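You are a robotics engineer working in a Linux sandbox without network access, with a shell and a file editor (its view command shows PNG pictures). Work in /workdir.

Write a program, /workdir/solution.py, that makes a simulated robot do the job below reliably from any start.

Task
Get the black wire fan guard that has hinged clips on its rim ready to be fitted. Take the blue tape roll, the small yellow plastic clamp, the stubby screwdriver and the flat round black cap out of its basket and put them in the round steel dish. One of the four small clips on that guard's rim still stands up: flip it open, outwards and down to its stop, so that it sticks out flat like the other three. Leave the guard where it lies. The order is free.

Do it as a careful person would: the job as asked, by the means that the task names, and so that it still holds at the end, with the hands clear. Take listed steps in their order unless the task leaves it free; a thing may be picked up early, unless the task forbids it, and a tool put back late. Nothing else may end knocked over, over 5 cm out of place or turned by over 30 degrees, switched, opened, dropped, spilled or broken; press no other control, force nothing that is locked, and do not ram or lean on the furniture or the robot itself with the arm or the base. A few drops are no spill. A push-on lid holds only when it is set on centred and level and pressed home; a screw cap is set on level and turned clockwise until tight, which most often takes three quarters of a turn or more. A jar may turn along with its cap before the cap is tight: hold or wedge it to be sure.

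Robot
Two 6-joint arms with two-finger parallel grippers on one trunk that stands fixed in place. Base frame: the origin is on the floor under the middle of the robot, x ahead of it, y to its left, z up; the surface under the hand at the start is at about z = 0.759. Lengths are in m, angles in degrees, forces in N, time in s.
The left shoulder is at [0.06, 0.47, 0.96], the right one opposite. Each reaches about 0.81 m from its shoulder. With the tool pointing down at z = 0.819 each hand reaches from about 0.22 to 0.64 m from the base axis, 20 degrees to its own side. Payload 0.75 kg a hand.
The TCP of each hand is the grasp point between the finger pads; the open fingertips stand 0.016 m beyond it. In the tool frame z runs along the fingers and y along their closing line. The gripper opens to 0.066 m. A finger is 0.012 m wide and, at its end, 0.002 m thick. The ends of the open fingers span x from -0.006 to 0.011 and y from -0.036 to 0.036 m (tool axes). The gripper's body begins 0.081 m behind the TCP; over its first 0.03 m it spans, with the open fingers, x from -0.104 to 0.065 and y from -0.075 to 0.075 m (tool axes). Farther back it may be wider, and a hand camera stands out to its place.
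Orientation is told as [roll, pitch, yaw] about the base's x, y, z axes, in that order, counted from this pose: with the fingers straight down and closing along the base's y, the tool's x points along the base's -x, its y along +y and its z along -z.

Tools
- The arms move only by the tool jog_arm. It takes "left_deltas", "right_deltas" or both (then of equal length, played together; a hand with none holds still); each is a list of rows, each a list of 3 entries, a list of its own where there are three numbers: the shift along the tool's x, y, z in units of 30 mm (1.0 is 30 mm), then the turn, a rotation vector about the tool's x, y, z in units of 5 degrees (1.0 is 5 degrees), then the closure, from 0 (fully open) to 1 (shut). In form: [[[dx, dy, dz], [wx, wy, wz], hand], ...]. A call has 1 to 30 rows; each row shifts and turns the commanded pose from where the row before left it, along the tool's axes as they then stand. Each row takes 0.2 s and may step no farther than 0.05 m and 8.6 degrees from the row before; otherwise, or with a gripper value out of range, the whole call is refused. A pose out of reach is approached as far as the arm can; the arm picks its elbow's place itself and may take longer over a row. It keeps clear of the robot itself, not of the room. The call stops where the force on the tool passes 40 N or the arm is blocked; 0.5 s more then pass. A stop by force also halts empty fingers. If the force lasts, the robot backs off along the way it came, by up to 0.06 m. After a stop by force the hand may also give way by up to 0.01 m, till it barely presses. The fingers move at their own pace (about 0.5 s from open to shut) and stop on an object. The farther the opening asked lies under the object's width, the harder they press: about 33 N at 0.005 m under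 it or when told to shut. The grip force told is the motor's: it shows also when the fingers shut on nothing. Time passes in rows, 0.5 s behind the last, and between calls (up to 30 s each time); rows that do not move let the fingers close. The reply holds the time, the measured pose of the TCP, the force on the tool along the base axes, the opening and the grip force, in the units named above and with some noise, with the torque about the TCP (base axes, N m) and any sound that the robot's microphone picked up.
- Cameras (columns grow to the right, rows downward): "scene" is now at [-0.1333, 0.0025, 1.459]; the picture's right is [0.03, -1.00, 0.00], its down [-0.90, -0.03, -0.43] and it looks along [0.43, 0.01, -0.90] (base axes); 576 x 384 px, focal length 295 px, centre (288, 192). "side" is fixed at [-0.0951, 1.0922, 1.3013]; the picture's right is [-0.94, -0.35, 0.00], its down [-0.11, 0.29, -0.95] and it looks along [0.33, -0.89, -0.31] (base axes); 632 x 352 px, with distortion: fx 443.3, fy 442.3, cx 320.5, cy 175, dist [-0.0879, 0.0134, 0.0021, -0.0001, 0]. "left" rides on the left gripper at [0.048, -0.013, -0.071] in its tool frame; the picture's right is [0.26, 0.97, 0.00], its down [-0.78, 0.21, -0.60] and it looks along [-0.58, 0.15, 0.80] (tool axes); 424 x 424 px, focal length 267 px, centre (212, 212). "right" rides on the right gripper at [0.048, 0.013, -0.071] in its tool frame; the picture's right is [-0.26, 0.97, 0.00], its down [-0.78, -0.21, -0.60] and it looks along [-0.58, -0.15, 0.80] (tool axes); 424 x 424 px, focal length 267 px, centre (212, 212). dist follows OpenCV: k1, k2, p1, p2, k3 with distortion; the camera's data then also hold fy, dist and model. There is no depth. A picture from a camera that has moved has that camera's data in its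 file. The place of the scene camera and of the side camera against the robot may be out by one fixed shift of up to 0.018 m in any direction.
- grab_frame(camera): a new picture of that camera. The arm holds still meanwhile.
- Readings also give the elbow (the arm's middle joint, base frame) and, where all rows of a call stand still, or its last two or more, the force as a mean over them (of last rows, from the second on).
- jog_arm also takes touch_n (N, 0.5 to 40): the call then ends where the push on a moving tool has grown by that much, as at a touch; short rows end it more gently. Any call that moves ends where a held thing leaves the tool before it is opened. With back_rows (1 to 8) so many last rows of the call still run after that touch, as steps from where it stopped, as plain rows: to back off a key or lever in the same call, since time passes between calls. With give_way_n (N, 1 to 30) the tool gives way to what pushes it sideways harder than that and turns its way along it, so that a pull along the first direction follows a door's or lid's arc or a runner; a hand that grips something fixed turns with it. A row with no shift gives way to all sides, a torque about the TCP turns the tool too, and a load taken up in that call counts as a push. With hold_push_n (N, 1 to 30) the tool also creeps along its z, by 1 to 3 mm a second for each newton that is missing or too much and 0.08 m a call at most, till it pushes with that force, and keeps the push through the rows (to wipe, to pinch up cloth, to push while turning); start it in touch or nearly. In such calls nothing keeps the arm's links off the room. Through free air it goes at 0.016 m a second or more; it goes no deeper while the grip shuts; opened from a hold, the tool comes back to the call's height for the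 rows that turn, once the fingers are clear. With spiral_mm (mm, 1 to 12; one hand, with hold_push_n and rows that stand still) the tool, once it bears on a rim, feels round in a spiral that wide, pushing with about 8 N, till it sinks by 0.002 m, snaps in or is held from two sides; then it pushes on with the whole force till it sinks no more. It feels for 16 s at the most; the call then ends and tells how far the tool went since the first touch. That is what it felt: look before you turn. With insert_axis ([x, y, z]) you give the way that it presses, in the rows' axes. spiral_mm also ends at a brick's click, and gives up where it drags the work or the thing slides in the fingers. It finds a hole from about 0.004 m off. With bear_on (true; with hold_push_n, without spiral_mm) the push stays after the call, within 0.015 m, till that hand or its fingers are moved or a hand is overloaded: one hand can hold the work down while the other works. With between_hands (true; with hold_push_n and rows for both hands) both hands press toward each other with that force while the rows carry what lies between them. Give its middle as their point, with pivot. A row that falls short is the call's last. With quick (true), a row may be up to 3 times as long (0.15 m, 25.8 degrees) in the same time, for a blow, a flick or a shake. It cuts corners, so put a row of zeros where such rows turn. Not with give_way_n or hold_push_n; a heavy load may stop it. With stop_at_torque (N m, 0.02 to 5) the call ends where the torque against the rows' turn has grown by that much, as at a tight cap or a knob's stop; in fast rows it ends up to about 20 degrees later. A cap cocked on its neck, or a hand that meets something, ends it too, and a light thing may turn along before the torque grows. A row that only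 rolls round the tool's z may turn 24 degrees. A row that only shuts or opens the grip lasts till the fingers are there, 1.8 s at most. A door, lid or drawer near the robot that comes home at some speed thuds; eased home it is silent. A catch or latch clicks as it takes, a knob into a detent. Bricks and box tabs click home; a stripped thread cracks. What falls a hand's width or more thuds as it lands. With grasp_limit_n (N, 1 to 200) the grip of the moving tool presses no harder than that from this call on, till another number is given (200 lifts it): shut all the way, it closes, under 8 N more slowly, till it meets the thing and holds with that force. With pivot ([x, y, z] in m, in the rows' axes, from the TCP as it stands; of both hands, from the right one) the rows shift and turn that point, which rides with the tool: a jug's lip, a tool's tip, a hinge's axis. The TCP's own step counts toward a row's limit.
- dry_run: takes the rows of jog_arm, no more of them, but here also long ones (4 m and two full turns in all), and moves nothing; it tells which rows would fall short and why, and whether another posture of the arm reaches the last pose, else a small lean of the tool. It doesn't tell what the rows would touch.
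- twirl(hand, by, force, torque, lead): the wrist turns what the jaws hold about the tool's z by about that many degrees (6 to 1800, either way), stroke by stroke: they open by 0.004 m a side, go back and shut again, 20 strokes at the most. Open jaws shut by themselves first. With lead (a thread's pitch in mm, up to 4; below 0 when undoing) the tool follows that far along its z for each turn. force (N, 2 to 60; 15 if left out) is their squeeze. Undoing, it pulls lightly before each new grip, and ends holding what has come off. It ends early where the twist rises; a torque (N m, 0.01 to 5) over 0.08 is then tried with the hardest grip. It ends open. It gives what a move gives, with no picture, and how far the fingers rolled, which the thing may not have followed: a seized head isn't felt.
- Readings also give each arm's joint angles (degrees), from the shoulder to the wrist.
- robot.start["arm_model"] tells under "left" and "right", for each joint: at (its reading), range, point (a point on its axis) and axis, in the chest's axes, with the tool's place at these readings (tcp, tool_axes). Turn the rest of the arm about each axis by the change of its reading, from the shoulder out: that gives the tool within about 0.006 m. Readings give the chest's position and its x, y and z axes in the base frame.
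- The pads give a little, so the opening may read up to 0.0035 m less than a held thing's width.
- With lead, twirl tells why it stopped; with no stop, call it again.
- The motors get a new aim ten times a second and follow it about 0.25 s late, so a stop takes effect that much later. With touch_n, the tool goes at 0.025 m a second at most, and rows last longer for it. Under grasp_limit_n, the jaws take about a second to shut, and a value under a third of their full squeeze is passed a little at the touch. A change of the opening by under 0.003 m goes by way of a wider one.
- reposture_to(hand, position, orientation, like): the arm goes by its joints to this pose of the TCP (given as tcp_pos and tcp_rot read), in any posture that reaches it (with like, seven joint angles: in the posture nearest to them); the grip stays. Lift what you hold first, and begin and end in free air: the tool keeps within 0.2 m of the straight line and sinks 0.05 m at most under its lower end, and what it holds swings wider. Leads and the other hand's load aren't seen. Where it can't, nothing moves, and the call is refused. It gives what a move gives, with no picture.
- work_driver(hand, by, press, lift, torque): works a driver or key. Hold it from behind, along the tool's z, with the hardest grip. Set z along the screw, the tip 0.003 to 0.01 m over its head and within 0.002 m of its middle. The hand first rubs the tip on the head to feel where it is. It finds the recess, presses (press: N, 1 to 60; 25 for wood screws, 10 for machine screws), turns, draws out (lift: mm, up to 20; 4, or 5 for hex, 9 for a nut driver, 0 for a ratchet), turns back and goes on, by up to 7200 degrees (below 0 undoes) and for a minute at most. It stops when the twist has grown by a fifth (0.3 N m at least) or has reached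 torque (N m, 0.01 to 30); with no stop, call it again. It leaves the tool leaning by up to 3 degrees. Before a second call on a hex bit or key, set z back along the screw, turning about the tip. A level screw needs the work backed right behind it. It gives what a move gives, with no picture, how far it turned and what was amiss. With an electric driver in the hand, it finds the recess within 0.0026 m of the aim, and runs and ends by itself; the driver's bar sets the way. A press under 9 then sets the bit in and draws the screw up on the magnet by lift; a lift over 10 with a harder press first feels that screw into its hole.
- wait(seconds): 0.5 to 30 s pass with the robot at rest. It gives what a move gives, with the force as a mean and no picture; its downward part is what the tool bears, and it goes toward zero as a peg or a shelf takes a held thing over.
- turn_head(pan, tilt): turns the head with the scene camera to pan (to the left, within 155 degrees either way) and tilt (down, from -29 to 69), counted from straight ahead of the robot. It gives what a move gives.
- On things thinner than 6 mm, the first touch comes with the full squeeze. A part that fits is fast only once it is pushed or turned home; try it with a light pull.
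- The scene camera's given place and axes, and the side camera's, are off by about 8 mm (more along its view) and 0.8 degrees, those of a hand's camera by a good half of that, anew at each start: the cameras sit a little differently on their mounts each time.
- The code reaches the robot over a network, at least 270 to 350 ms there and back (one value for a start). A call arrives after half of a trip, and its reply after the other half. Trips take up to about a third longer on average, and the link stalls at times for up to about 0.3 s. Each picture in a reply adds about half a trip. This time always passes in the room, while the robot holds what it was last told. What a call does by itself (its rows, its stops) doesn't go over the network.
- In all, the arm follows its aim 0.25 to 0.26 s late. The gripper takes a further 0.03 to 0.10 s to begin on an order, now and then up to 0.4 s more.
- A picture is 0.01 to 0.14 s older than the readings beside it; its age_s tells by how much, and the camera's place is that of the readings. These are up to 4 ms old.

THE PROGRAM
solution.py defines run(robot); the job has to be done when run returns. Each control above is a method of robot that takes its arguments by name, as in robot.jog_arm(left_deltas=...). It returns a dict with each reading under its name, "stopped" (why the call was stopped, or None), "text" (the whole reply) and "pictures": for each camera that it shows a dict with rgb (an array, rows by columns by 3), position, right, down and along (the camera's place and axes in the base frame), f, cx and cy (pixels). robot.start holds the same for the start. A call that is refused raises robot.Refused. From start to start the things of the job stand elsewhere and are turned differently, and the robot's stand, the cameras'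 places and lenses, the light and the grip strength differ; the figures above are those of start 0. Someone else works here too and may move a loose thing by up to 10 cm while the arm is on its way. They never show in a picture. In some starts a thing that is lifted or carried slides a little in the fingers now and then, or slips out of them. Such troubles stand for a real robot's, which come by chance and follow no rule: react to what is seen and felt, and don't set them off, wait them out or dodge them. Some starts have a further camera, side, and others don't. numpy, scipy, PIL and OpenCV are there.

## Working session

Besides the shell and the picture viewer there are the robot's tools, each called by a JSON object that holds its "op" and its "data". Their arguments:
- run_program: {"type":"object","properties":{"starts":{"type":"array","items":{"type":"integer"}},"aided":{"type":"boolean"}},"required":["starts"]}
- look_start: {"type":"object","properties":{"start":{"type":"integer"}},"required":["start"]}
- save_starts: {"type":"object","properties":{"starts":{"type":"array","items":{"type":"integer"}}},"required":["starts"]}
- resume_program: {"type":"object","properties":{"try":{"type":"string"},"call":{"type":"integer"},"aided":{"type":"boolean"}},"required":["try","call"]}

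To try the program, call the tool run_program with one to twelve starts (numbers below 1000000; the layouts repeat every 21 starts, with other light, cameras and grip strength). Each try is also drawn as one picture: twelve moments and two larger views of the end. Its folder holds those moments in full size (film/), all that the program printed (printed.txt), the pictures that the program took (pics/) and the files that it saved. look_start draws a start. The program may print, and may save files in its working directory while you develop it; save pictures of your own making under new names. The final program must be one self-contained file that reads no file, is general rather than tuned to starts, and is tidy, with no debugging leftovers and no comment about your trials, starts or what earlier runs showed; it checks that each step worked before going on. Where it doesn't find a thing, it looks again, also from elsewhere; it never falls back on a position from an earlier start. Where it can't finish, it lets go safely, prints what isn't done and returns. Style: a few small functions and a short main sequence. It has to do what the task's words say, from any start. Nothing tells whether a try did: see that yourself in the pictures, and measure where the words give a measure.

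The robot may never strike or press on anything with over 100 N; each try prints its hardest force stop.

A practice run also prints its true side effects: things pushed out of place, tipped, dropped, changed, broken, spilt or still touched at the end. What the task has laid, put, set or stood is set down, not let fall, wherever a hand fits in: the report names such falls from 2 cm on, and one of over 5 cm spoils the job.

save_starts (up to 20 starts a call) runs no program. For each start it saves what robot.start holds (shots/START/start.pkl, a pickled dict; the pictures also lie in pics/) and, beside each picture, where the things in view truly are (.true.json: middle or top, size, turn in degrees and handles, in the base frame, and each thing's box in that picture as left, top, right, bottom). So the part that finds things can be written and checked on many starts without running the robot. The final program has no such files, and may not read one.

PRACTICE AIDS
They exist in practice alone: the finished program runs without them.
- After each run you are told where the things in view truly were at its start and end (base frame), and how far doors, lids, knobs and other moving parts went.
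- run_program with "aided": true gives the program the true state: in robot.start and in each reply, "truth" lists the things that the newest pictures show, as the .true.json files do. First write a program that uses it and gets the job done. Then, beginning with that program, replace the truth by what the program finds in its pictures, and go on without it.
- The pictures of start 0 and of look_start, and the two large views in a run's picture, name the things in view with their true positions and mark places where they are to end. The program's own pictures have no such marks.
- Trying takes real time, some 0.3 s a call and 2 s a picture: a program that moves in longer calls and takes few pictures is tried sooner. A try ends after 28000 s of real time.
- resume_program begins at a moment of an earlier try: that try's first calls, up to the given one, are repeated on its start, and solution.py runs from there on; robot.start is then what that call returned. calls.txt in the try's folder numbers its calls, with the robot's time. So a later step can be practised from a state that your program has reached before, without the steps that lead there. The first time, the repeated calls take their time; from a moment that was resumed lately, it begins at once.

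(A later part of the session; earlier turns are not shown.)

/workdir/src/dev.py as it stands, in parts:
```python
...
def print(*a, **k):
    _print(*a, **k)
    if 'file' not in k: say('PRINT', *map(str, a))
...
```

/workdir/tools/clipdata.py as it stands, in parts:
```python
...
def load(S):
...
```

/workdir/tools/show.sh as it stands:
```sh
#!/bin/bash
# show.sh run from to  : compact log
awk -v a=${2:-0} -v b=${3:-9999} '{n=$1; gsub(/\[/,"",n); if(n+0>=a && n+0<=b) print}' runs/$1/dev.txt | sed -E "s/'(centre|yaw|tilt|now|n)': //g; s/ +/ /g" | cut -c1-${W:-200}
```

{"op": "run_program", "data": {"starts": [107,119,20,112,104,109], "aided": true}}

```text
start 107: the program ran to its end; ended at 424 s after 216 calls; force stops 0; side effects: none; picture: runs/023_start107/film.png
truly, at the start (base frame, m): base cap middle [0.45, 0.13, 0.768], turned -90.0 degrees; steel parts dish middle [0.461, -0.11, 0.78], turned 13.0 degrees; plain yoke clamp middle [0.37, 0.13, 0.767], turned -45.0 degrees; insulating tape middle [0.36, 0.21, 0.773], turned -90.0 degrees; stubby screwdriver middle [0.44, 0.21, 0.779], turned 0.0 degrees; left front guard clip middle [0.377, 0.049, 0.815], turned to 0.0 degrees (shut 0.0, open 90.0); right back guard clip middle [0.468, 0.311, 0.797], turned to 90.0 degrees (shut 0.0, open 90.0); left back guard clip middle [0.3, 0.272, 0.797], turned to 90.0 degrees (shut 0.0, open 90.0); rear fan guard middle [0.41, 0.18, 0.784], turned 0.0 degrees; right front guard clip middle [0.549, 0.145, 0.797], turned to 90.0 degrees (shut 0.0, open 90.0); worn bearing middle [0.777, 0.342, 0.763], turned -90.0 degrees
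truly, at the end (base frame, m): base cap middle [0.477, -0.14, 0.777], turned -152.0 degrees; steel parts dish middle [0.462, -0.112, 0.78], turned 12.0 degrees; plain yoke clamp middle [0.431, -0.081, 0.777], turned 40.0 degrees; insulating tape middle [0.487, -0.101, 0.788], turned 133.0 degrees; stubby screwdriver middle [0.432, -0.108, 0.79], turned 88.0 degrees; left front guard clip middle [0.374, 0.041, 0.797], turned to 90.0 degrees (shut 0.0, open 90.0); left back guard clip middle [0.302, 0.273, 0.797], turned to 90.0 degrees (shut 0.0, open 90.0); right back guard clip middle [0.471, 0.309, 0.797], turned to 90.0 degrees (shut 0.0, open 90.0); fan propeller middle [0.632, -0.651, 0.778], turned -90.0 degrees; rear fan guard middle [0.411, 0.18, 0.784], turned -1.0 degrees
truly, parts that move: left front guard clip turns from 0 (shut) to 90 (open) degrees: 0 at the start, 0 to 90 on the way, 90 at the end; right back guard clip turns from 0 (shut) to 90 (open) degrees: 90 at the start, 90 to 90 on the way, 90 at the end; left back guard clip turns from 0 (shut) to 90 (open) degrees: 90 at the start, 90 to 90 on the way, 90 at the end; right front guard clip turns from 0 (shut) to 90 (open) degrees: 90 at the start, 90 to 90 on the way, 90 at the end; meter switch turns from 0 (shut) to 90 (open) degrees: 0 at the start, 0 to 0 on the way, 0 at the end
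Done.

start 119: the program ran to its end; ended at 605 s after 294 calls; force stops 0; side effects: none; picture: runs/023_start119/film.png
truly, at the start (base frame, m): base cap middle [0.45, 0.13, 0.768], turned -90.0 degrees; steel parts dish middle [0.424, -0.14, 0.78], turned 37.0 degrees; plain yoke clamp middle [0.37, 0.13, 0.767], turned -45.0 degrees; insulating tape middle [0.36, 0.21, 0.773], turned -90.0 degrees; stubby screwdriver middle [0.44, 0.21, 0.779], turned 0.0 degrees; left front guard clip middle [0.377, 0.049, 0.815], turned to 0.0 degrees (shut 0.0, open 90.0); left back guard clip middle [0.301, 0.272, 0.797], turned to 90.0 degrees (shut 0.0, open 90.0); right back guard clip middle [0.468, 0.311, 0.797], turned to 90.0 degrees (shut 0.0, open 90.0); rear fan guard middle [0.41, 0.18, 0.784], turned 0.0 degrees; right front guard clip middle [0.549, 0.145, 0.797], turned to 90.0 degrees (shut 0.0, open 90.0)
truly, at the end (base frame, m): base cap middle [0.406, -0.164, 0.777], turned -116.0 degrees; steel parts dish middle [0.424, -0.14, 0.78], turned 36.0 degrees; plain yoke clamp middle [0.448, -0.111, 0.776], turned 1.0 degrees; insulating tape middle [0.404, -0.125, 0.788], turned 160.0 degrees; stubby screwdriver middle [0.45, 0.203, 0.779], turned 27.0 degrees; left front guard clip middle [0.373, 0.041, 0.797], turned to 90.0 degrees (shut 0.0, open 90.0); left back guard clip middle [0.305, 0.274, 0.797], turned to 90.0 degrees (shut 0.0, open 90.0); right back guard clip middle [0.474, 0.308, 0.797], turned to 90.0 degrees (shut 0.0, open 90.0); rear fan guard middle [0.412, 0.18, 0.784], turned -2.0 degrees; fan propeller middle [0.632, -0.651, 0.778], turned -90.0 degrees
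truly, parts that move: left front guard clip turns from 0 (shut) to 90 (open) degrees: 0 at the start, 0 to 90 on the way, 90 at the end; left back guard clip turns from 0 (shut) to 90 (open) degrees: 90 at the start, 90 to 90 on the way, 90 at the end; right back guard clip turns from 0 (shut) to 90 (open) degrees: 90 at the start, 90 to 90 on the way, 90 at the end; right front guard clip turns from 0 (shut) to 90 (open) degrees: 90 at the start, 90 to 90 on the way, 90 at the end; meter switch turns from 0 (shut) to 90 (open) degrees: 0 at the start, 0 to 0 on the way, 0 at the end
Trouble: the stubby screwdriver is not where it was
Trouble: the stubby screwdriver is not where it was
Trouble: the stubby screwdriver is not where it was
Trouble: the stubby screwdriver is not where it was
Trouble: the stubby screwdriver is not where it was
Trouble: the stubby screwdriver is not where it was
Trouble: the stubby screwdriver is not where it was
Trouble: the stubby screwdriver is not where it was
Not done: the stubby screwdriver is not laid in the dish

start 20: the program ran to its end; ended at 262 s after 129 calls; force stops 0; side effects: none; picture: runs/023_start20/film.png
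truly, at the start (base frame, m): base cap middle [0.45, 0.18, 0.768], turned -90.0 degrees; steel parts dish middle [0.39, -0.05, 0.78], turned -20.0 degrees; plain yoke clamp middle [0.37, 0.18, 0.767], turned -45.0 degrees; insulating tape middle [0.36, 0.26, 0.773], turned -90.0 degrees; stubby screwdriver middle [0.44, 0.26, 0.779], turned 0.0 degrees; left front guard clip middle [0.377, 0.099, 0.815], turned to 0.0 degrees (shut 0.0, open 90.0); right back guard clip middle [0.468, 0.361, 0.797], turned to 90.0 degrees (shut 0.0, open 90.0); left back guard clip middle [0.3, 0.322, 0.797], turned to 90.0 degrees (shut 0.0, open 90.0); rear fan guard middle [0.41, 0.23, 0.784], turned 0.0 degrees; right front guard clip middle [0.549, 0.195, 0.797], turned to 90.0 degrees (shut 0.0, open 90.0); motor screw middle [0.719, 0.197, 0.763], turned 93.0 degrees
truly, at the end (base frame, m): base cap middle [0.392, -0.082, 0.777], turned -140.0 degrees; steel parts dish middle [0.39, -0.05, 0.78], turned -20.0 degrees; plain yoke clamp middle [0.386, -0.007, 0.778], turned -164.0 degrees; insulating tape middle [0.364, -0.057, 0.788], turned -57.0 degrees; stubby screwdriver middle [0.414, -0.034, 0.792], turned -49.0 degrees; left front guard clip middle [0.372, 0.093, 0.797], turned to 90.0 degrees (shut 0.0, open 90.0); left back guard clip middle [0.303, 0.326, 0.797], turned to 90.0 degrees (shut 0.0, open 90.0); right back guard clip middle [0.471, 0.36, 0.797], turned to 90.0 degrees (shut 0.0, open 90.0); rear fan guard middle [0.41, 0.232, 0.784], turned -1.0 degrees; fan propeller middle [0.632, -0.601, 0.778], turned -90.0 degrees
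truly, parts that move: left front guard clip turns from 0 (shut) to 90 (open) degrees: 0 at the start, 0 to 90 on the way, 90 at the end; right back guard clip turns from 0 (shut) to 90 (open) degrees: 90 at the start, 90 to 90 on the way, 90 at the end; left back guard clip turns from 0 (shut) to 90 (open) degrees: 90 at the start, 90 to 90 on the way, 90 at the end; right front guard clip turns from 0 (shut) to 90 (open) degrees: 90 at the start, 90 to 90 on the way, 90 at the end; meter switch turns from 0 (shut) to 90 (open) degrees: 0 at the start, 0 to 0 on the way, 0 at the end
Done.

start 112: the program ran to its end; ended at 740 s after 346 calls; force stops 0; side effects: none; picture: runs/023_start112/film.png
truly, at the start (base frame, m): base cap middle [0.4, 0.13, 0.768], turned -90.0 degrees; steel parts dish middle [0.343, -0.149, 0.78], turned -112.0 degrees; plain yoke clamp middle [0.32, 0.13, 0.767], turned -45.0 degrees; insulating tape middle [0.31, 0.21, 0.773], turned -90.0 degrees; stubby screwdriver middle [0.39, 0.21, 0.779], turned 0.0 degrees; left front guard clip middle [0.327, 0.049, 0.815], turned to 0.0 degrees (shut 0.0, open 90.0); right back guard clip middle [0.418, 0.311, 0.797], turned to 90.0 degrees (shut 0.0, open 90.0); left back guard clip middle [0.251, 0.272, 0.797], turned to 90.0 degrees (shut 0.0, open 90.0); rear fan guard middle [0.36, 0.18, 0.784], turned 0.0 degrees; right front guard clip middle [0.499, 0.145, 0.797], turned to 90.0 degrees (shut 0.0, open 90.0); long self-tapping screw middle [0.629, 0.159, 0.763], turned -154.0 degrees; meter switch middle [0.616, -0.36, 0.782], turned to 0.0 degrees (shut 0.0, open 90.0); motor screw middle [0.669, 0.147, 0.763], turned 93.0 degrees
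truly, at the end (base frame, m): base cap middle [0.344, -0.176, 0.777], turned -66.0 degrees; steel parts dish middle [0.343, -0.149, 0.78], turned -113.0 degrees; plain yoke clamp middle [0.333, -0.114, 0.776], turned 16.0 degrees; insulating tape middle [0.366, -0.148, 0.788], turned -148.0 degrees; stubby screwdriver middle [0.33, -0.035, 0.775], turned 5.0 degrees; left front guard clip middle [0.325, 0.04, 0.797], turned to 90.0 degrees (shut 0.0, open 90.0); right back guard clip middle [0.416, 0.31, 0.797], turned to 90.0 degrees (shut 0.0, open 90.0); left back guard clip middle [0.249, 0.271, 0.797], turned to 90.0 degrees (shut 0.0, open 90.0); fan propeller middle [0.582, -0.651, 0.778], turned -90.0 degrees; rear fan guard middle [0.359, 0.18, 0.784], turned 0.0 degrees; meter switch middle [0.616, -0.36, 0.782], turned to 0.0 degrees (shut 0.0, open 90.0)
truly, parts that move: left front guard clip turns from 0 (shut) to 90 (open) degrees: 0 at the start, 0 to 90 on the way, 90 at the end; right back guard clip turns from 0 (shut) to 90 (open) degrees: 90 at the start, 90 to 90 on the way, 90 at the end; left back guard clip turns from 0 (shut) to 90 (open) degrees: 90 at the start, 90 to 90 on the way, 90 at the end; right front guard clip turns from 0 (shut) to 90 (open) degrees: 90 at the start, 90 to 90 on the way, 90 at the end; meter switch turns from 0 (shut) to 90 (open) degrees: 0 at the start, 0 to 0 on the way, 0 at the end
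Trouble: the stubby screwdriver is not where it was
Trouble: the left arm stopped: stopped in row 8 (left hand): the held thing left the tool; the commanded pose is now the measured one
Trouble: the stubby screwdriver is not where it was
Trouble: the stubby screwdriver is not where it was
Trouble: the stubby screwdriver is not where it was
Trouble: the stubby screwdriver is not where it was
Trouble: the stubby screwdriver is not where it was
Trouble: the stubby screwdriver is not where it was
Not done: the stubby screwdriver is not laid in the dish

start 104: the program ran to its end; ended at 518 s after 229 calls; force stops 0; side effects: none; picture: runs/023_start104/film.png
truly, at the start (base frame, m): base cap middle [0.45, 0.18, 0.768], turned -90.0 degrees; steel parts dish middle [0.39, -0.05, 0.78], turned -20.0 degrees; plain yoke clamp middle [0.37, 0.18, 0.767], turned -45.0 degrees; insulating tape middle [0.36, 0.26, 0.773], turned -90.0 degrees; stubby screwdriver middle [0.44, 0.26, 0.779], turned 0.0 degrees; left front guard clip middle [0.377, 0.099, 0.815], turned to 0.0 degrees (shut 0.0, open 90.0); right back guard clip middle [0.468, 0.361, 0.797], turned to 90.0 degrees (shut 0.0, open 90.0); left back guard clip middle [0.301, 0.322, 0.797], turned to 90.0 degrees (shut 0.0, open 90.0); rear fan guard middle [0.41, 0.23, 0.784], turned 0.0 degrees; right front guard clip middle [0.549, 0.195, 0.797], turned to 90.0 degrees (shut 0.0, open 90.0); long self-tapping screw middle [0.679, 0.209, 0.763], turned -154.0 degrees; motor screw middle [0.719, 0.197, 0.763], turned 93.0 degrees; worn bearing middle [0.777, 0.392, 0.763], turned -90.0 degrees; front end shield middle [0.79, 0.301, 0.772], turned -38.0 degrees
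truly, at the end (base frame, m): base cap middle [0.391, -0.079, 0.777], turned -135.0 degrees; steel parts dish middle [0.39, -0.05, 0.78], turned -19.0 degrees; plain yoke clamp middle [0.38, -0.008, 0.776], turned 13.0 degrees; insulating tape middle [0.415, -0.047, 0.788], turned -116.0 degrees; stubby screwdriver middle [0.44, 0.259, 0.779], turned -1.0 degrees; left front guard clip middle [0.371, 0.092, 0.797], turned to 90.0 degrees (shut 0.0, open 90.0); left back guard clip middle [0.303, 0.325, 0.797], turned to 90.0 degrees (shut 0.0, open 90.0); right back guard clip middle [0.471, 0.359, 0.797], turned to 90.0 degrees (shut 0.0, open 90.0); rear fan guard middle [0.41, 0.23, 0.784], turned -2.0 degrees; fan propeller middle [0.632, -0.601, 0.778], turned -90.0 degrees
truly, parts that move: left front guard clip turns from 0 (shut) to 90 (open) degrees: 0 at the start, 0 to 90 on the way, 90 at the end; right back guard clip turns from 0 (shut) to 90 (open) degrees: 90 at the start, 90 to 90 on the way, 90 at the end; left back guard clip turns from 0 (shut) to 90 (open) degrees: 90 at the start, 90 to 90 on the way, 90 at the end; right front guard clip turns from 0 (shut) to 90 (open) degrees: 90 at the start, 90 to 90 on the way, 90 at the end; meter switch turns from 0 (shut) to 90 (open) degrees: 0 at the start, 0 to 0 on the way, 0 at the end
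Trouble: the stubby screwdriver is not where it was
Trouble: the stubby screwdriver is not where it was
Trouble: the stubby screwdriver is not where it was
Trouble: the stubby screwdriver is not where it was
Trouble: the stubby screwdriver is not where it was
Trouble: the stubby screwdriver is not where it was
Trouble: the stubby screwdriver is not where it was
Trouble: the stubby screwdriver is not where it was
Not done: the stubby screwdriver is not laid in the dish

start 109: the program ran to its end; ended at 916 s after 414 calls; force stops 0; side effects: end cap was dropped, not set down; base cap was let fall 7 cm into its place; picture: runs/023_start109/film.png
truly, at the start (base frame, m): base cap middle [0.4, 0.18, 0.768], turned -90.0 degrees; steel parts dish middle [0.29, -0.135, 0.78], turned -178.0 degrees; plain yoke clamp middle [0.32, 0.18, 0.767], turned -45.0 degrees; insulating tape middle [0.31, 0.26, 0.773], turned -90.0 degrees; stubby screwdriver middle [0.39, 0.26, 0.779], turned 0.0 degrees; left front guard clip middle [0.327, 0.099, 0.815], turned to 0.0 degrees (shut 0.0, open 90.0); right back guard clip middle [0.418, 0.361, 0.797], turned to 90.0 degrees (shut 0.0, open 90.0); left back guard clip middle [0.251, 0.322, 0.797], turned to 90.0 degrees (shut 0.0, open 90.0); rear fan guard middle [0.36, 0.23, 0.784], turned 0.0 degrees; right front guard clip middle [0.499, 0.195, 0.797], turned to 90.0 degrees (shut 0.0, open 90.0); long self-tapping screw middle [0.629, 0.209, 0.763], turned -154.0 degrees; worn bearing middle [0.727, 0.392, 0.763], turned -90.0 degrees; motor screw middle [0.669, 0.197, 0.763], turned 93.0 degrees; front end shield middle [0.74, 0.301, 0.772], turned -38.0 degrees; meter switch middle [0.616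, -0.31, 0.782], turned to 0.0 degrees (shut 0.0, open 90.0)
truly, at the end (base frame, m): base cap middle [0.3, -0.033, 0.763], turned 54.0 degrees; steel parts dish middle [0.289, -0.133, 0.78], turned -180.0 degrees; plain yoke clamp middle [0.313, -0.082, 0.781], turned -24.0 degrees; insulating tape middle [0.262, -0.127, 0.782], turned -153.0 degrees; stubby screwdriver middle [0.311, -0.117, 0.787], turned -57.0 degrees; left front guard clip middle [0.329, 0.092, 0.798], turned to 89.7 degrees (shut 0.0, open 90.0); left back guard clip middle [0.248, 0.321, 0.797], turned to 90.0 degrees (shut 0.0, open 90.0); right back guard clip middle [0.415, 0.364, 0.797], turned to 90.0 degrees (shut 0.0, open 90.0); rear fan guard middle [0.36, 0.232, 0.784], turned 2.0 degrees; fan propeller middle [0.582, -0.601, 0.778], turned -90.0 degrees; right front guard clip middle [0.5, 0.201, 0.797], turned to 90.0 degrees (shut 0.0, open 90.0)
truly, parts that move: left front guard clip turns from 0 (shut) to 90 (open) degrees: 0 at the start, 0 to 90 on the way, 89.7 at the end; right back guard clip turns from 0 (shut) to 90 (open) degrees: 90 at the start, 90 to 90 on the way, 90 at the end; left back guard clip turns from 0 (shut) to 90 (open) degrees: 90 at the start, 90 to 90 on the way, 90 at the end; right front guard clip turns from 0 (shut) to 90 (open) degrees: 90 at the start, 90 to 90 on the way, 90 at the end; meter switch turns from 0 (shut) to 90 (open) degrees: 0 at the start, 0 to 0 on the way, 0 at the end; red mains switch turns from 0 (shut) to 90 (open) degrees: 0 at the start, 0 to 0 on the way, 0 at the end
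Trouble: the right arm stopped: stopped in row 6 (right hand): the held thing left the tool; the commanded pose is now the measured one
Trouble: the black cap is not to be seen
Trouble: the black cap is not to be seen
Not done: the black cap is not laid in the dish
```

```bash
cd /workdir; ls runs | tail -6; for r in 104 119; do W=170 tools/show.sh 023_start$r | grep "PLAN\|PRINT\|seek stub.*0.05 " | head -12; done; echo; W=190 tools/show.sh 023_start109 20 75 | grep -v "rings\|clips"
```

```text
023_start104
023_start107
023_start109
023_start112
023_start119
023_start20
[15 34s] seek stubby screwdriver [0.428 0.242 0. ] 0.16 -> ([0.438 0.2728 0.05 ] 0.8214) {[0.44, 0.26, 0.779], 0.0, 0, 15}
[23 53s] PLAN black cap (left (0.049 0 0 0.0 0.4 0) [0.4688 0.194 6.0214] [ 0.4023 -0.0694 5.236 ])
[47 98s] PLAN yellow clamp (left (0.027 0 0 4.7124 0.2 0.0) [0.3892 0.19 5.5478] [0.3873 0.0028 6.5742])
[73 151s] PLAN stubby screwdriver (left (0.006 0.04 0 0.0 0.2 0.0) [0.438 0.2728 0.05 ] [0.413 0.1895 1.0472])
[76 160s] seek stubby screwdriver [0.438 0.2728 0.05 ] 0.05 -> ([0.4436 0.2708 0. ] 0.5325) {[0.44, 0.259, 0.779], -1.0, 0, 76}
[76 160s] PRINT Trouble: the stubby screwdriver is not where it was
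[90 192s] PLAN stubby screwdriver (left (0.006 0.04 0 0.0 0.2 0.0) [0.4396 0.2728 0. ] [0.413 0.1895 1.0472])
[92 198s] seek stubby screwdriver [0.4396 0.2728 0. ] 0.05 -> ([0.4388 0.2708 0. ] 0.4759) {[0.44, 0.259, 0.779], -1.0, 0, 92}
[92 198s] PRINT Trouble: the stubby screwdriver is not where it was
[106 230s] PLAN stubby screwdriver (left (0.006 0.04 0 0.0 0.2 0.0) [0.4388 0.2728 0. ] [0.4135 0.189 1.0472])
[108 237s] seek stubby screwdriver [0.4388 0.2728 0. ] 0.05 -> ([0.4384 0.27 0. ] 0.4235) {[0.44, 0.259, 0.779], -1.0, 0, 108}
[108 237s] PRINT Trouble: the stubby screwdriver is not where it was
[25 54s] PLAN black cap (left (0.049 0 0 0.0 0.2 0) [0.4748 0.1308 4.7124] [ 0.376 -0.014 4.7124])
[45 86s] PLAN black cap (right (0.049 0 0 3.1416 0.0 0) [ 0.376 -0.014 10.7338] [ 0.4236 -0.162 3.927 ])
[70 128s] PLAN yellow clamp (left (0.027 0 0 4.7124 0.0 0.0) [0.3948 0.1328 5.5478] [ 0.3635 -0.001 5.7304])
[92 167s] PLAN yellow clamp (right (0.027 0 0 1.5708 0.2 0.0) [ 0.3635 -0.001 5.7304] [ 0.4697 -0.106 -0.0292])
[117 209s] PLAN stubby screwdriver (left (0.006 0.04 0 0.0 0.2 0.0) [0.4468 0.2136 0. ] [ 0.3635 -0.001 5.7596])
[120 218s] seek stubby screwdriver [0.4468 0.2136 0. ] 0.05 -> ([0.4516 0.2116 0. ] 0.526) {[0.443, 0.208, 0.779], -2.0, 0, 120}
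[120 218s] PRINT Trouble: the stubby screwdriver is not where it was
[134 249s] PLAN stubby screwdriver (left (0.006 0.04 0 0.0 0.4 0.0) [0.4488 0.2136 0. ] [ 0.364 -0.0015 5.7596])
[136 257s] seek stubby screwdriver [0.4488 0.2136 0. ] 0.05 -> ([ 0.4476 0.2088 -0.1 ] 0.445) {[0.443, 0.208, 0.779], -2.0, 0, 136}
[136 257s] PRINT Trouble: the stubby screwdriver is not where it was
[150 289s] PLAN stubby screwdriver (left (0.006 0.04 0 0.0 0.2 0.0) [0.4488 0.2136 0. ] [ 0.3645 -0.0005 5.7596])
[152 296s] seek stubby screwdriver [0.4488 0.2136 0. ] 0.05 -> ([ 0.4488 0.2104 -0.05 ] 0.4704) {[0.443, 0.208, 0.779], -2.0, 0, 152}

[20 48s] mv l [0.333 0.087 0.793 6.039 0. ] err [-1.1 -2.6 2.1] [-0.4 0.4] gap 0.0 17.3 F (2.6 -4.0 7.7) elb 89
[21 50s] mv l [ 0.332 0.085 0.852 -0.25 0.008] err [-0.7 0. -0.3] [-0.1 0.1] gap 0.0 17.0 F (-1.0 3.2 -8.7) elb 86
[22 52s] mv l [ 0.297 0.131 0.857 -0.711 0. ] err [-0.5 0.2 2.3] [-0. 0.4] gap 0.0659 0.1 F (10.4 -14.1 -1.9) elb 101
[23 52s] mark 260.7269 88.8085 0.9609 {[0.323, 0.092, 0.798], 89.7, 23}
[23 52s] CLIP {[0.323, 0.092, 0.798], 89.7, 23} {[0.361, 0.231, 0.784], -1.0, 0, 23}
[23 52s] PLAN black cap (left (0.049 0 0 0.0 0.0 0) [0.3992 0.19 4.7124] [0.3075 0.016 5.236 ])
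[24 56s] mv l [ 0.399 0.19 0.83 -1.571 0. ] err [-0.3 0.2 -2.4] [ 0. -0.2] gap 0.0659 0.1 F (-12.7 10.4 -0.3) elb 95
[25 56s] seek black cap [0.3992 0.19 4.7124] 0.05 -> ([0.404 0.178 4.7124] 0.7382) {[0.4, 0.179, 0.768], -91.0, 2, 25}
[25 56s] PLAN black cap (left (0.049 0 0 0.0 0.2 0) [0.404 0.178 4.7124] [0.3075 0.016 5.236 ])
[26 59s] mv l [ 0.404 0.19 0.83 -1.571 0.2 ] err [ 0.2 -1.2 1.8] [0.1 0. ] gap 0.0659 0.0 F (13.8 -10.5 -2.7) elb 101
[27 59s] seek black cap [0.404 0.178 4.7124] 0.05 -> ([0.4028 0.1788 4.7124] 0.7308) {[0.4, 0.179, 0.768], -91.0, 2, 27}
[28 61s] mv l [0.403 0.179 0.803 4.712 0.2 ] err [-0.7 0.6 -1.7] [-0.3 -0.2] gap 0.0659 0.0 F (-10.7 9.2 3.4) elb 101
[29 63s] mv l [0.403 0.179 0.789 4.712 0.2 ] err [ 0.3 -0.7 0.9] [0. 0.3] gap 0.0659 0.2 F (3.9 -1.5 5.6) elb 101
[30 64s] mv l [0.403 0.179 0.777 4.712 0.2 ] err [ 0.2 -0.9 0.5] [-0.1 0.4] gap 0.0659 0.0 F (4.9 -2.9 5.6) elb 102
[31 66s] mv l [0.403 0.179 0.771 4.712 0.2 ] err [0.1 0. 0. ] [-0.1 0.3] gap 0.0659 0.1 F (1.3 -0.9 5.3) elb 102
[32 67s] mv l [0.403 0.179 0.767 4.712 0.2 ] err [-0.6 0.4 0.3] [0.2 0.1] gap 0.0659 0.1 F (-9.7 7.8 5.2) elb 102
[33 68s] mv l [0.403 0.179 0.763 4.712 0.2 ] err [ 1.1 -0.9 4. ] [0.1 0.4] gap 0.0659 0.0 F (-10.5 8.1 11.4) elb 102
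[34 70s] mv l [0.403 0.179 0.767 4.712 0.2 ] err [ 0.8 -0.4 0.1] [0.1 0.1] gap 0.0659 0.0 F (-11.8 8.6 3.3) elb 102
[34 70s] lower left 0.0
[35 72s] grip left 0.0 0.0486
[36 74s] mv l [ 0.404 0.178 0.842 -1.57 0.201] err [0.1 0.1 1.2] [0.1 0.5] gap 0.0486 23.0 F (-1.7 1.7 -9.8) elb 99
[37 76s] mv l [ 0.307 0.016 0.842 -1.047 0.2 ] err [-0.1 1.4 -3. ] [-0.5 -0.6] gap 0.0486 23.1 F (-8.5 16.3 -0.7) elb 84
[38 78s] mv l [0.307 0.016 0.796 5.236 0.2 ] err [ 1.4 -0.7 -0.1] [-0. 0.1] gap 0.0482 23.4 F (2.9 -3.6 6.0) elb 86
[39 80s] mv l [0.307 0.016 0.782 5.236 0.2 ] err [-0. -0.2 -0.1] [ 0. -0.1] gap 0.0482 23.2 F (4.3 -4.5 4.8) elb 86
[40 82s] mv l [0.307 0.016 0.77 5.236 0.2 ] err [ 0.5 0.2 -0.7] [ 0.1 -0.3] gap 0.0482 23.3 F (1.4 -3.7 4.4) elb 87
[41 83s] mv l [0.307 0.016 0.764 5.236 0.2 ] err [-0.7 0.8 -1.5] [ 0.3 -0.5] gap 0.0482 22.7 F (1.1 -1.3 4.9) elb 87
[42 84s] mv l [0.307 0.016 0.76 5.236 0.2 ] err [ 0. -0.3 2.1] [0.1 0.1] gap 0.0482 22.9 F (2.9 -7.3 12.8) elb 87
[43 86s] mv l [0.307 0.016 0.756 5.236 0.2 ] err [ 0.5 -1.4 6.2] [-0.1 0.4] gap 0.0482 23.4 F (2.0 -3.6 15.7) elb 87
[44 87s] mv l [0.307 0.016 0.762 5.236 0.2 ] err [ 0.4 0.4 -0.4] [0.3 0.1] gap 0.0482 22.8 F (7.5 -14.3 -8.5) elb 87
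[44 87s] lower left 2.2
[45 88s] grip left 0.0552 0.0554
[46 90s] mv l [ 0.308 0.016 0.83 -1.04 0.202] err [ 0.1 1.7 -1.8] [ 0.3 -0.2] gap 0.0554 0.0 F (-1.5 2.5 -8.3) elb 85
[46 90s] PLAN black cap (right (0.049 0 0 0.0 0.0 0) [0.3075 0.016 7.3304] [ 0.2903 -0.1604 1.5708])
[47 96s] mv l [0.28 0.52 0.979 0. 0. ] err [-1.9 -2.6 -3.7] [-0. -0.] gap 0.0659 0.1 F (-9.9 -3.7 -7.5) elb 126
[48 101s] mv r [0.307 0.016 0.83 1.047 0. ] err [ 1.5 -3.9 -6.8] [-0. -1.1] gap 0.0659 0.1 F (-10.3 -21.3 -0.2) elb 57
[49 101s] seek black cap [0.3075 0.016 7.3304] 0.05 -> ([0.2971 0.0248 7.3304] 0.7812) {[0.305, 0.017, 0.763], -61.0, 0, 49}
[49 101s] PLAN black cap (right (0.049 0 0 3.1416 0.0 0) [ 0.2971 0.0248 10.472 ] [ 0.2903 -0.1604 4.7124])
[50 103s] mv r [0.297 0.025 0.83 1.047 0. ] err [ 1.5 -1.4 -1.7] [-0.1 -0.1] gap 0.0659 0.0 F (-8.9 -20.3 0.2) elb 56
[51 103s] seek black cap [ 0.2971 0.0248 10.472 ] 0.05 -> ([ 0.2963 0.024 10.472 ] 0.7995) {[0.305, 0.017, 0.763], -61.0, 0, 51}
[52 105s] mv r [ 0.296 0.024 0.795 13.614 0. ] err [-0.1 0.1 0.8] [-0.1 0.2] gap 0.0659 0.1 F (3.0 3.7 4.8) elb 59
[53 107s] mv r [ 0.296 0.024 0.781 13.614 0. ] err [ 0.1 -0.1 -0.7] [0.1 0.1] gap 0.0659 0.1 F (2.5 4.9 4.7) elb 59
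[54 108s] mv r [ 0.296 0.024 0.769 13.614 0. ] err [-0.5 -1. -1.6] [ 0.1 -0.3] gap 0.0659 0.1 F (-2.1 -1.6 4.5) elb 59
[55 110s] mv r [ 0.296 0.024 0.763 13.614 0. ] err [-0.3 -1. -1.5] [ 0.1 -0.3] gap 0.0659 0.1 F (-1.9 -2.0 4.9) elb 59
[56 111s] mv r [ 0.296 0.024 0.759 13.614 0. ] err [ 0. -0.3 0.7] [ 0.1 -0.1] gap 0.0659 0.0 F (-0.7 -0.9 8.3) elb 59
[57 112s] mv r [ 0.296 0.024 0.755 13.614 0. ] err [ 0.1 -0.3 4.7] [ 0.1 -0.1] gap 0.0659 0.0 F (-1.4 -3.4 13.0) elb 59
[58 114s] mv r [ 0.296 0.024 0.76 13.614 0. ] err [-0. -0.2 0. ] [-0.1 -0.1] gap 0.0659 0.0 F (5.5 11.4 -4.3) elb 59
[58 114s] lower right 0.7
[59 115s] grip right 0.0 0.0482
[60 117s] mv r [ 0.296 0.024 0.842 1.046 -0.002] err [-0.7 0.2 -3.6] [ 0.3 -0.5] gap 0.0482 22.9 F (0.2 -1.3 -8.6) elb 55
[61 119s] STOPPED stopped in row 6 (right hand): the held thing left the tool; the commanded pose is now the measured one | time_s: 119.1;left_tcp_pos: [0.2779, 0.5202, 0.9919];left_tcp_rot:
[61 119s] PRINT Trouble: the right arm stopped: stopped in row 6 (right hand): the held thing left the tool; the commanded pose is now the measured one
[62 120s] grip right 0.007 0.0061
[63 122s] mv r [ 0.294 -0.058 0.846 1.288 0.006] err [-0.9 0.9 0.1] [-0.1 0.1] gap 0.0061 0.1 F (-2.9 -2.9 -7.2) elb 83
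[64 127s] mv r [ 0.28 -0.52 0.979 -0. 0. ] err [-2.9 2.1 -4.5] [ 0. -0.1] gap 0.0659 0.2 F (-8.1 2.5 -6.7) elb 126
[66 128s] dish ([ 0.288 -0.13 ] 0.5818) [ -62. -130.] {[0.29, -0.135, 0.78], -178.0, 0, 66}
[66 128s] CHART True [0.356 0.236] [ 0.288 -0.13 ] {[0.361, 0.23, 0.784], -1.0, 0, 66} {[0.29, -0.135, 0.78], -178.0, 0, 66}
[67 134s] mv r [0.208 0.04 0.92 0.924 0. ] err [ 3.1 -2.6 -9.9] [-0.5 -0.9] gap 0.0659 0.0 F (-7.1 -23.9 -3.4) elb 54
[69 137s] mv r [ 0.321 -0.001 0.9 1.424 0. ] err [-0.6 0.5 -1.5] [ 0.3 -0.3] gap 0.0659 0.1 F (-10.8 -19.8 -2.9) elb 54
[70 137s] CAL right [ 0.0465 0.0103 -0.0686] [ 3.0514 -0.1967] [-0.0005 0.0002 0.0007]
[71 142s] mv r [ 0.272 -0.154 0.9 0.98 0. ] err [-0.1 0.7 2.2] [-0.2 0.4] gap 0.0659 0.1 F (7.8 12.3 -1.5) elb 105
[72 142s] dish ([ 0.285 -0.129] 0.6361) [-3. 1.] {[0.29, -0.135, 0.78], -178.0, 0, 72}
[72 142s] seek black cap [ 0.285 -0.129 0. ] 0.064 -> ([ 0.223 -0.137 0. ] 0.1055) {[0.3, -0.033, 0.763], 54.0, 180, 72}
[72 142s] seek yellow clamp [ 0.285 -0.129 0. ] 0.064 -> ([ 0.223 -0.143 0. ] 0.0) {[0.32, 0.18, 0.767], -46.0, 3, 72}
[72 142s] seek stubby screwdriver [ 0.285 -0.129 0. ] 0.064 -> ([ 0.223 -0.115 4.9742] 0.0599) {[0.392, 0.259, 0.779], -1.0, 0, 72}
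[72 142s] seek tape roll [ 0.285 -0.129 0. ] 0.064 -> ([ 0.233 -0.129 0. ] 0.0244) {[0.312, 0.261, 0.773], -91.0, 2, 72}
[73 147s] mv r [ 0.28 -0.52 0.979 -0. 0. ] err [ 0.4 1.1 -2.2] [0.2 0.2] gap 0.0659 0.1 F (-8.8 3.5 -6.5) elb 126
[74 150s] mv l [ 0.337 0.28 0.96 -1.169 0. ] err [ 0.2 0.3 -1.1] [ 0.3 -0.6] gap 0.0659 0.1 F (-9.7 8.1 -4.9) elb 108
```

```bash
cd /workdir && W=130 tools/show.sh 023_start109 66 135 | grep "seek black" | cut -c1-100; python3 - <<'E'
import pickle
L=pickle.load(open('/workdir/runs/023_start109/log.pkl','rb'))['log']
print([(e['n'],list(e['pic'])[0][0]) for e in L][:60])
E
```

```text
[72 142s] seek black cap [ 0.285 -0.129 0. ] 0.064 -> ([ 0.223 -0.137 0. ] 0.1055) {[0.3, -0.033, 0.
[77 153s] seek black cap [0.356 0.236 0. ] 0.16 -> ([0.22 0.24 0. ] 0.2269) {[0.3, -0.033, 0.763], 5
[77 153s] seek black cap [0.356 0.236 0. ] 0.16 -> ([0.376 0.234 0. ] 0.1865) {[0.3, -0.033, 0.763],
[77 153s] seek black cap [0.3205 0.0535 0. ] 0.38 -> ([ 0.2953 -0.0273 0. ] 0.3187) {[0.3, -0.033, 0
[80 164s] seek black cap [ 0.2953 -0.0273 0. ] 0.05 -> ([ 0.2921 -0.0261 0. ] 0.3271) {[0.3, -0.033,
[83 173s] seek black cap [0.356 0.236 0. ] 0.16 -> ([0.374 0.234 0. ] 0.1799) {[0.3, -0.033, 0.763],
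[85 177s] seek black cap [0.356 0.236 0. ] 0.16 -> ([0.22 0.206 0. ] 0.212) {[0.3, -0.033, 0.763], 5
[88 185s] seek black cap [ 0.285 -0.129 0. ] 0.16 -> ([ 0.209 -0.1902 0. ] 0.3299) {[0.3, -0.033, 0.
[90 188s] seek black cap [ 0.209 -0.1902 0. ] 0.05 -> ([ 0.225 -0.1882 0. ] 0.067) {[0.3, -0.033, 0.
[92 191s] seek black cap [ 0.285 -0.129 0. ] 0.16 -> ([ 0.223 -0.103 0. ] 0.1244) {[0.3, -0.033, 0.7
[95 200s] seek black cap [0.3205 0.0535 0. ] 0.16 -> ([ 0.3045 -0.0265 0. ] 0.214) {[0.3, -0.033, 0.
[97 204s] seek black cap [0.3205 0.0535 0. ] 0.16 -> ([ 0.3097 -0.0305 0. ] 0.3095) {[0.3, -0.033, 0
[100 214s] seek black cap [ 0.3097 -0.0305 0. ] 0.05 -> ([ 0.2917 -0.0265 0. ] 0.1401) {[0.3, -0.033
[102 216s] seek black cap [ 0.3205 -0.0865 0. ] 0.16 -> ([ 0.3225 -0.0505 0. ] 0.0527) {[0.3, -0.033
[104 220s] seek black cap [ 0.3205 -0.0865 0. ] 0.16 -> ([ 0.2885 -0.0325 0. ] 0.1439) {[0.3, -0.033
[107 229s] seek black cap [0.3205 0.1935 0. ] 0.16 -> ([0.3725 0.2375 0. ] 0.2222) {[0.3, -0.033, 0.
[109 233s] seek black cap [0.3205 0.1935 0. ] 0.16 -> ([0.2185 0.1955 0. ] 0.1612) {[0.3, -0.033, 0.
[111 237s] seek black cap [0.4605 0.0535 0. ] 0.16 -> ([0.4465 0.1195 0. ] 0.1053) {[0.3, -0.033, 0.
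[113 241s] seek black cap [0.4605 0.0535 0. ] 0.16 -> ([ 0.3273 -0.0385 0. ] 0.464) {[0.3, -0.033, 0
[116 251s] seek black cap [ 0.3273 -0.0385 0. ] 0.05 -> ([ 0.3553 -0.0785 0. ] 0.0435) {[0.3, -0.033
[118 254s] seek black cap [ 0.4605 -0.0865 0. ] 0.16 -> ([ 0.5845 -0.1525 0. ] 0.0303) {[0.3, -0.033
[120 259s] seek black cap [ 0.4605 -0.0865 0. ] 0.16 -> ([ 0.3505 -0.0725 0. ] 0.0348) {[0.3, -0.033
[123 267s] seek black cap [0.4605 0.1935 0. ] 0.16 -> ([0.3685 0.2335 0. ] 0.1728) {[0.3, -0.033, 0.
[125 271s] seek black cap [0.4605 0.1935 0. ] 0.16 -> ([0.3845 0.2499 0. ] 0.3154) {[0.3, -0.033, 0.
[127 274s] seek black cap [0.3845 0.2499 0. ] 0.05 -> ([0.3765 0.2199 0. ] 0.1559) {[0.3, -0.033, 0.
[130 281s] seek black cap [ 0.3205 -0.2265 0. ] 0.16 -> ([ 0.2089 -0.2049 0. ] 0.2811) {[0.3, -0.033
[132 286s] seek black cap [ 0.3205 -0.2265 0. ] 0.16 -> ([ 0.3505 -0.0705 0. ] 0.0854) {[0.3, -0.033
[135 292s] seek black cap [0.3205 0.3335 0. ] 0.16 -> ([0.3565 0.2215 0. ] 0.1773) {[0.3, -0.033, 0.
[(4, 's'), (6, 'r'), (8, 'r'), (10, 'r'), (13, 'l'), (15, 'l'), (17, 'l'), (23, 'l'), (25, 'l'), (27, 'l'), (49, 'r'), (51, 'r'), (66, 's'), (68, 'r'), (70, 'r'), (72, 'r'), (75, 'l'), (77, 'l'), (80, 'r'), (83, 'l'), (85, 'l'), (88, 'r'), (90, 'r'), (92, 'r'), (95, 'l'), (97, 'l'), (100, 'r'), (102, 'r'), (104, 'r'), (107, 'l'), (109, 'l'), (111, 'l'), (113, 'l'), (116, 'r'), (118, 'r'), (120, 'r'), (123, 'l'), (125, 'l'), (127, 'l'), (130, 'r'), (132, 'r'), (135, 'l'), (137, 'l'), (140, 'r'), (142, 'r'), (145, 'l'), (147, 'l'), (150, 'r'), (152, 'r'), (154, 'r'), (157, 'l'), (159, 'l'), (170, 'l'), (182, 'r'), (185, 'l'), (194, 'l'), (208, 'r'), (211, 'l'), (220, 'l'), (232, 'r')]
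```

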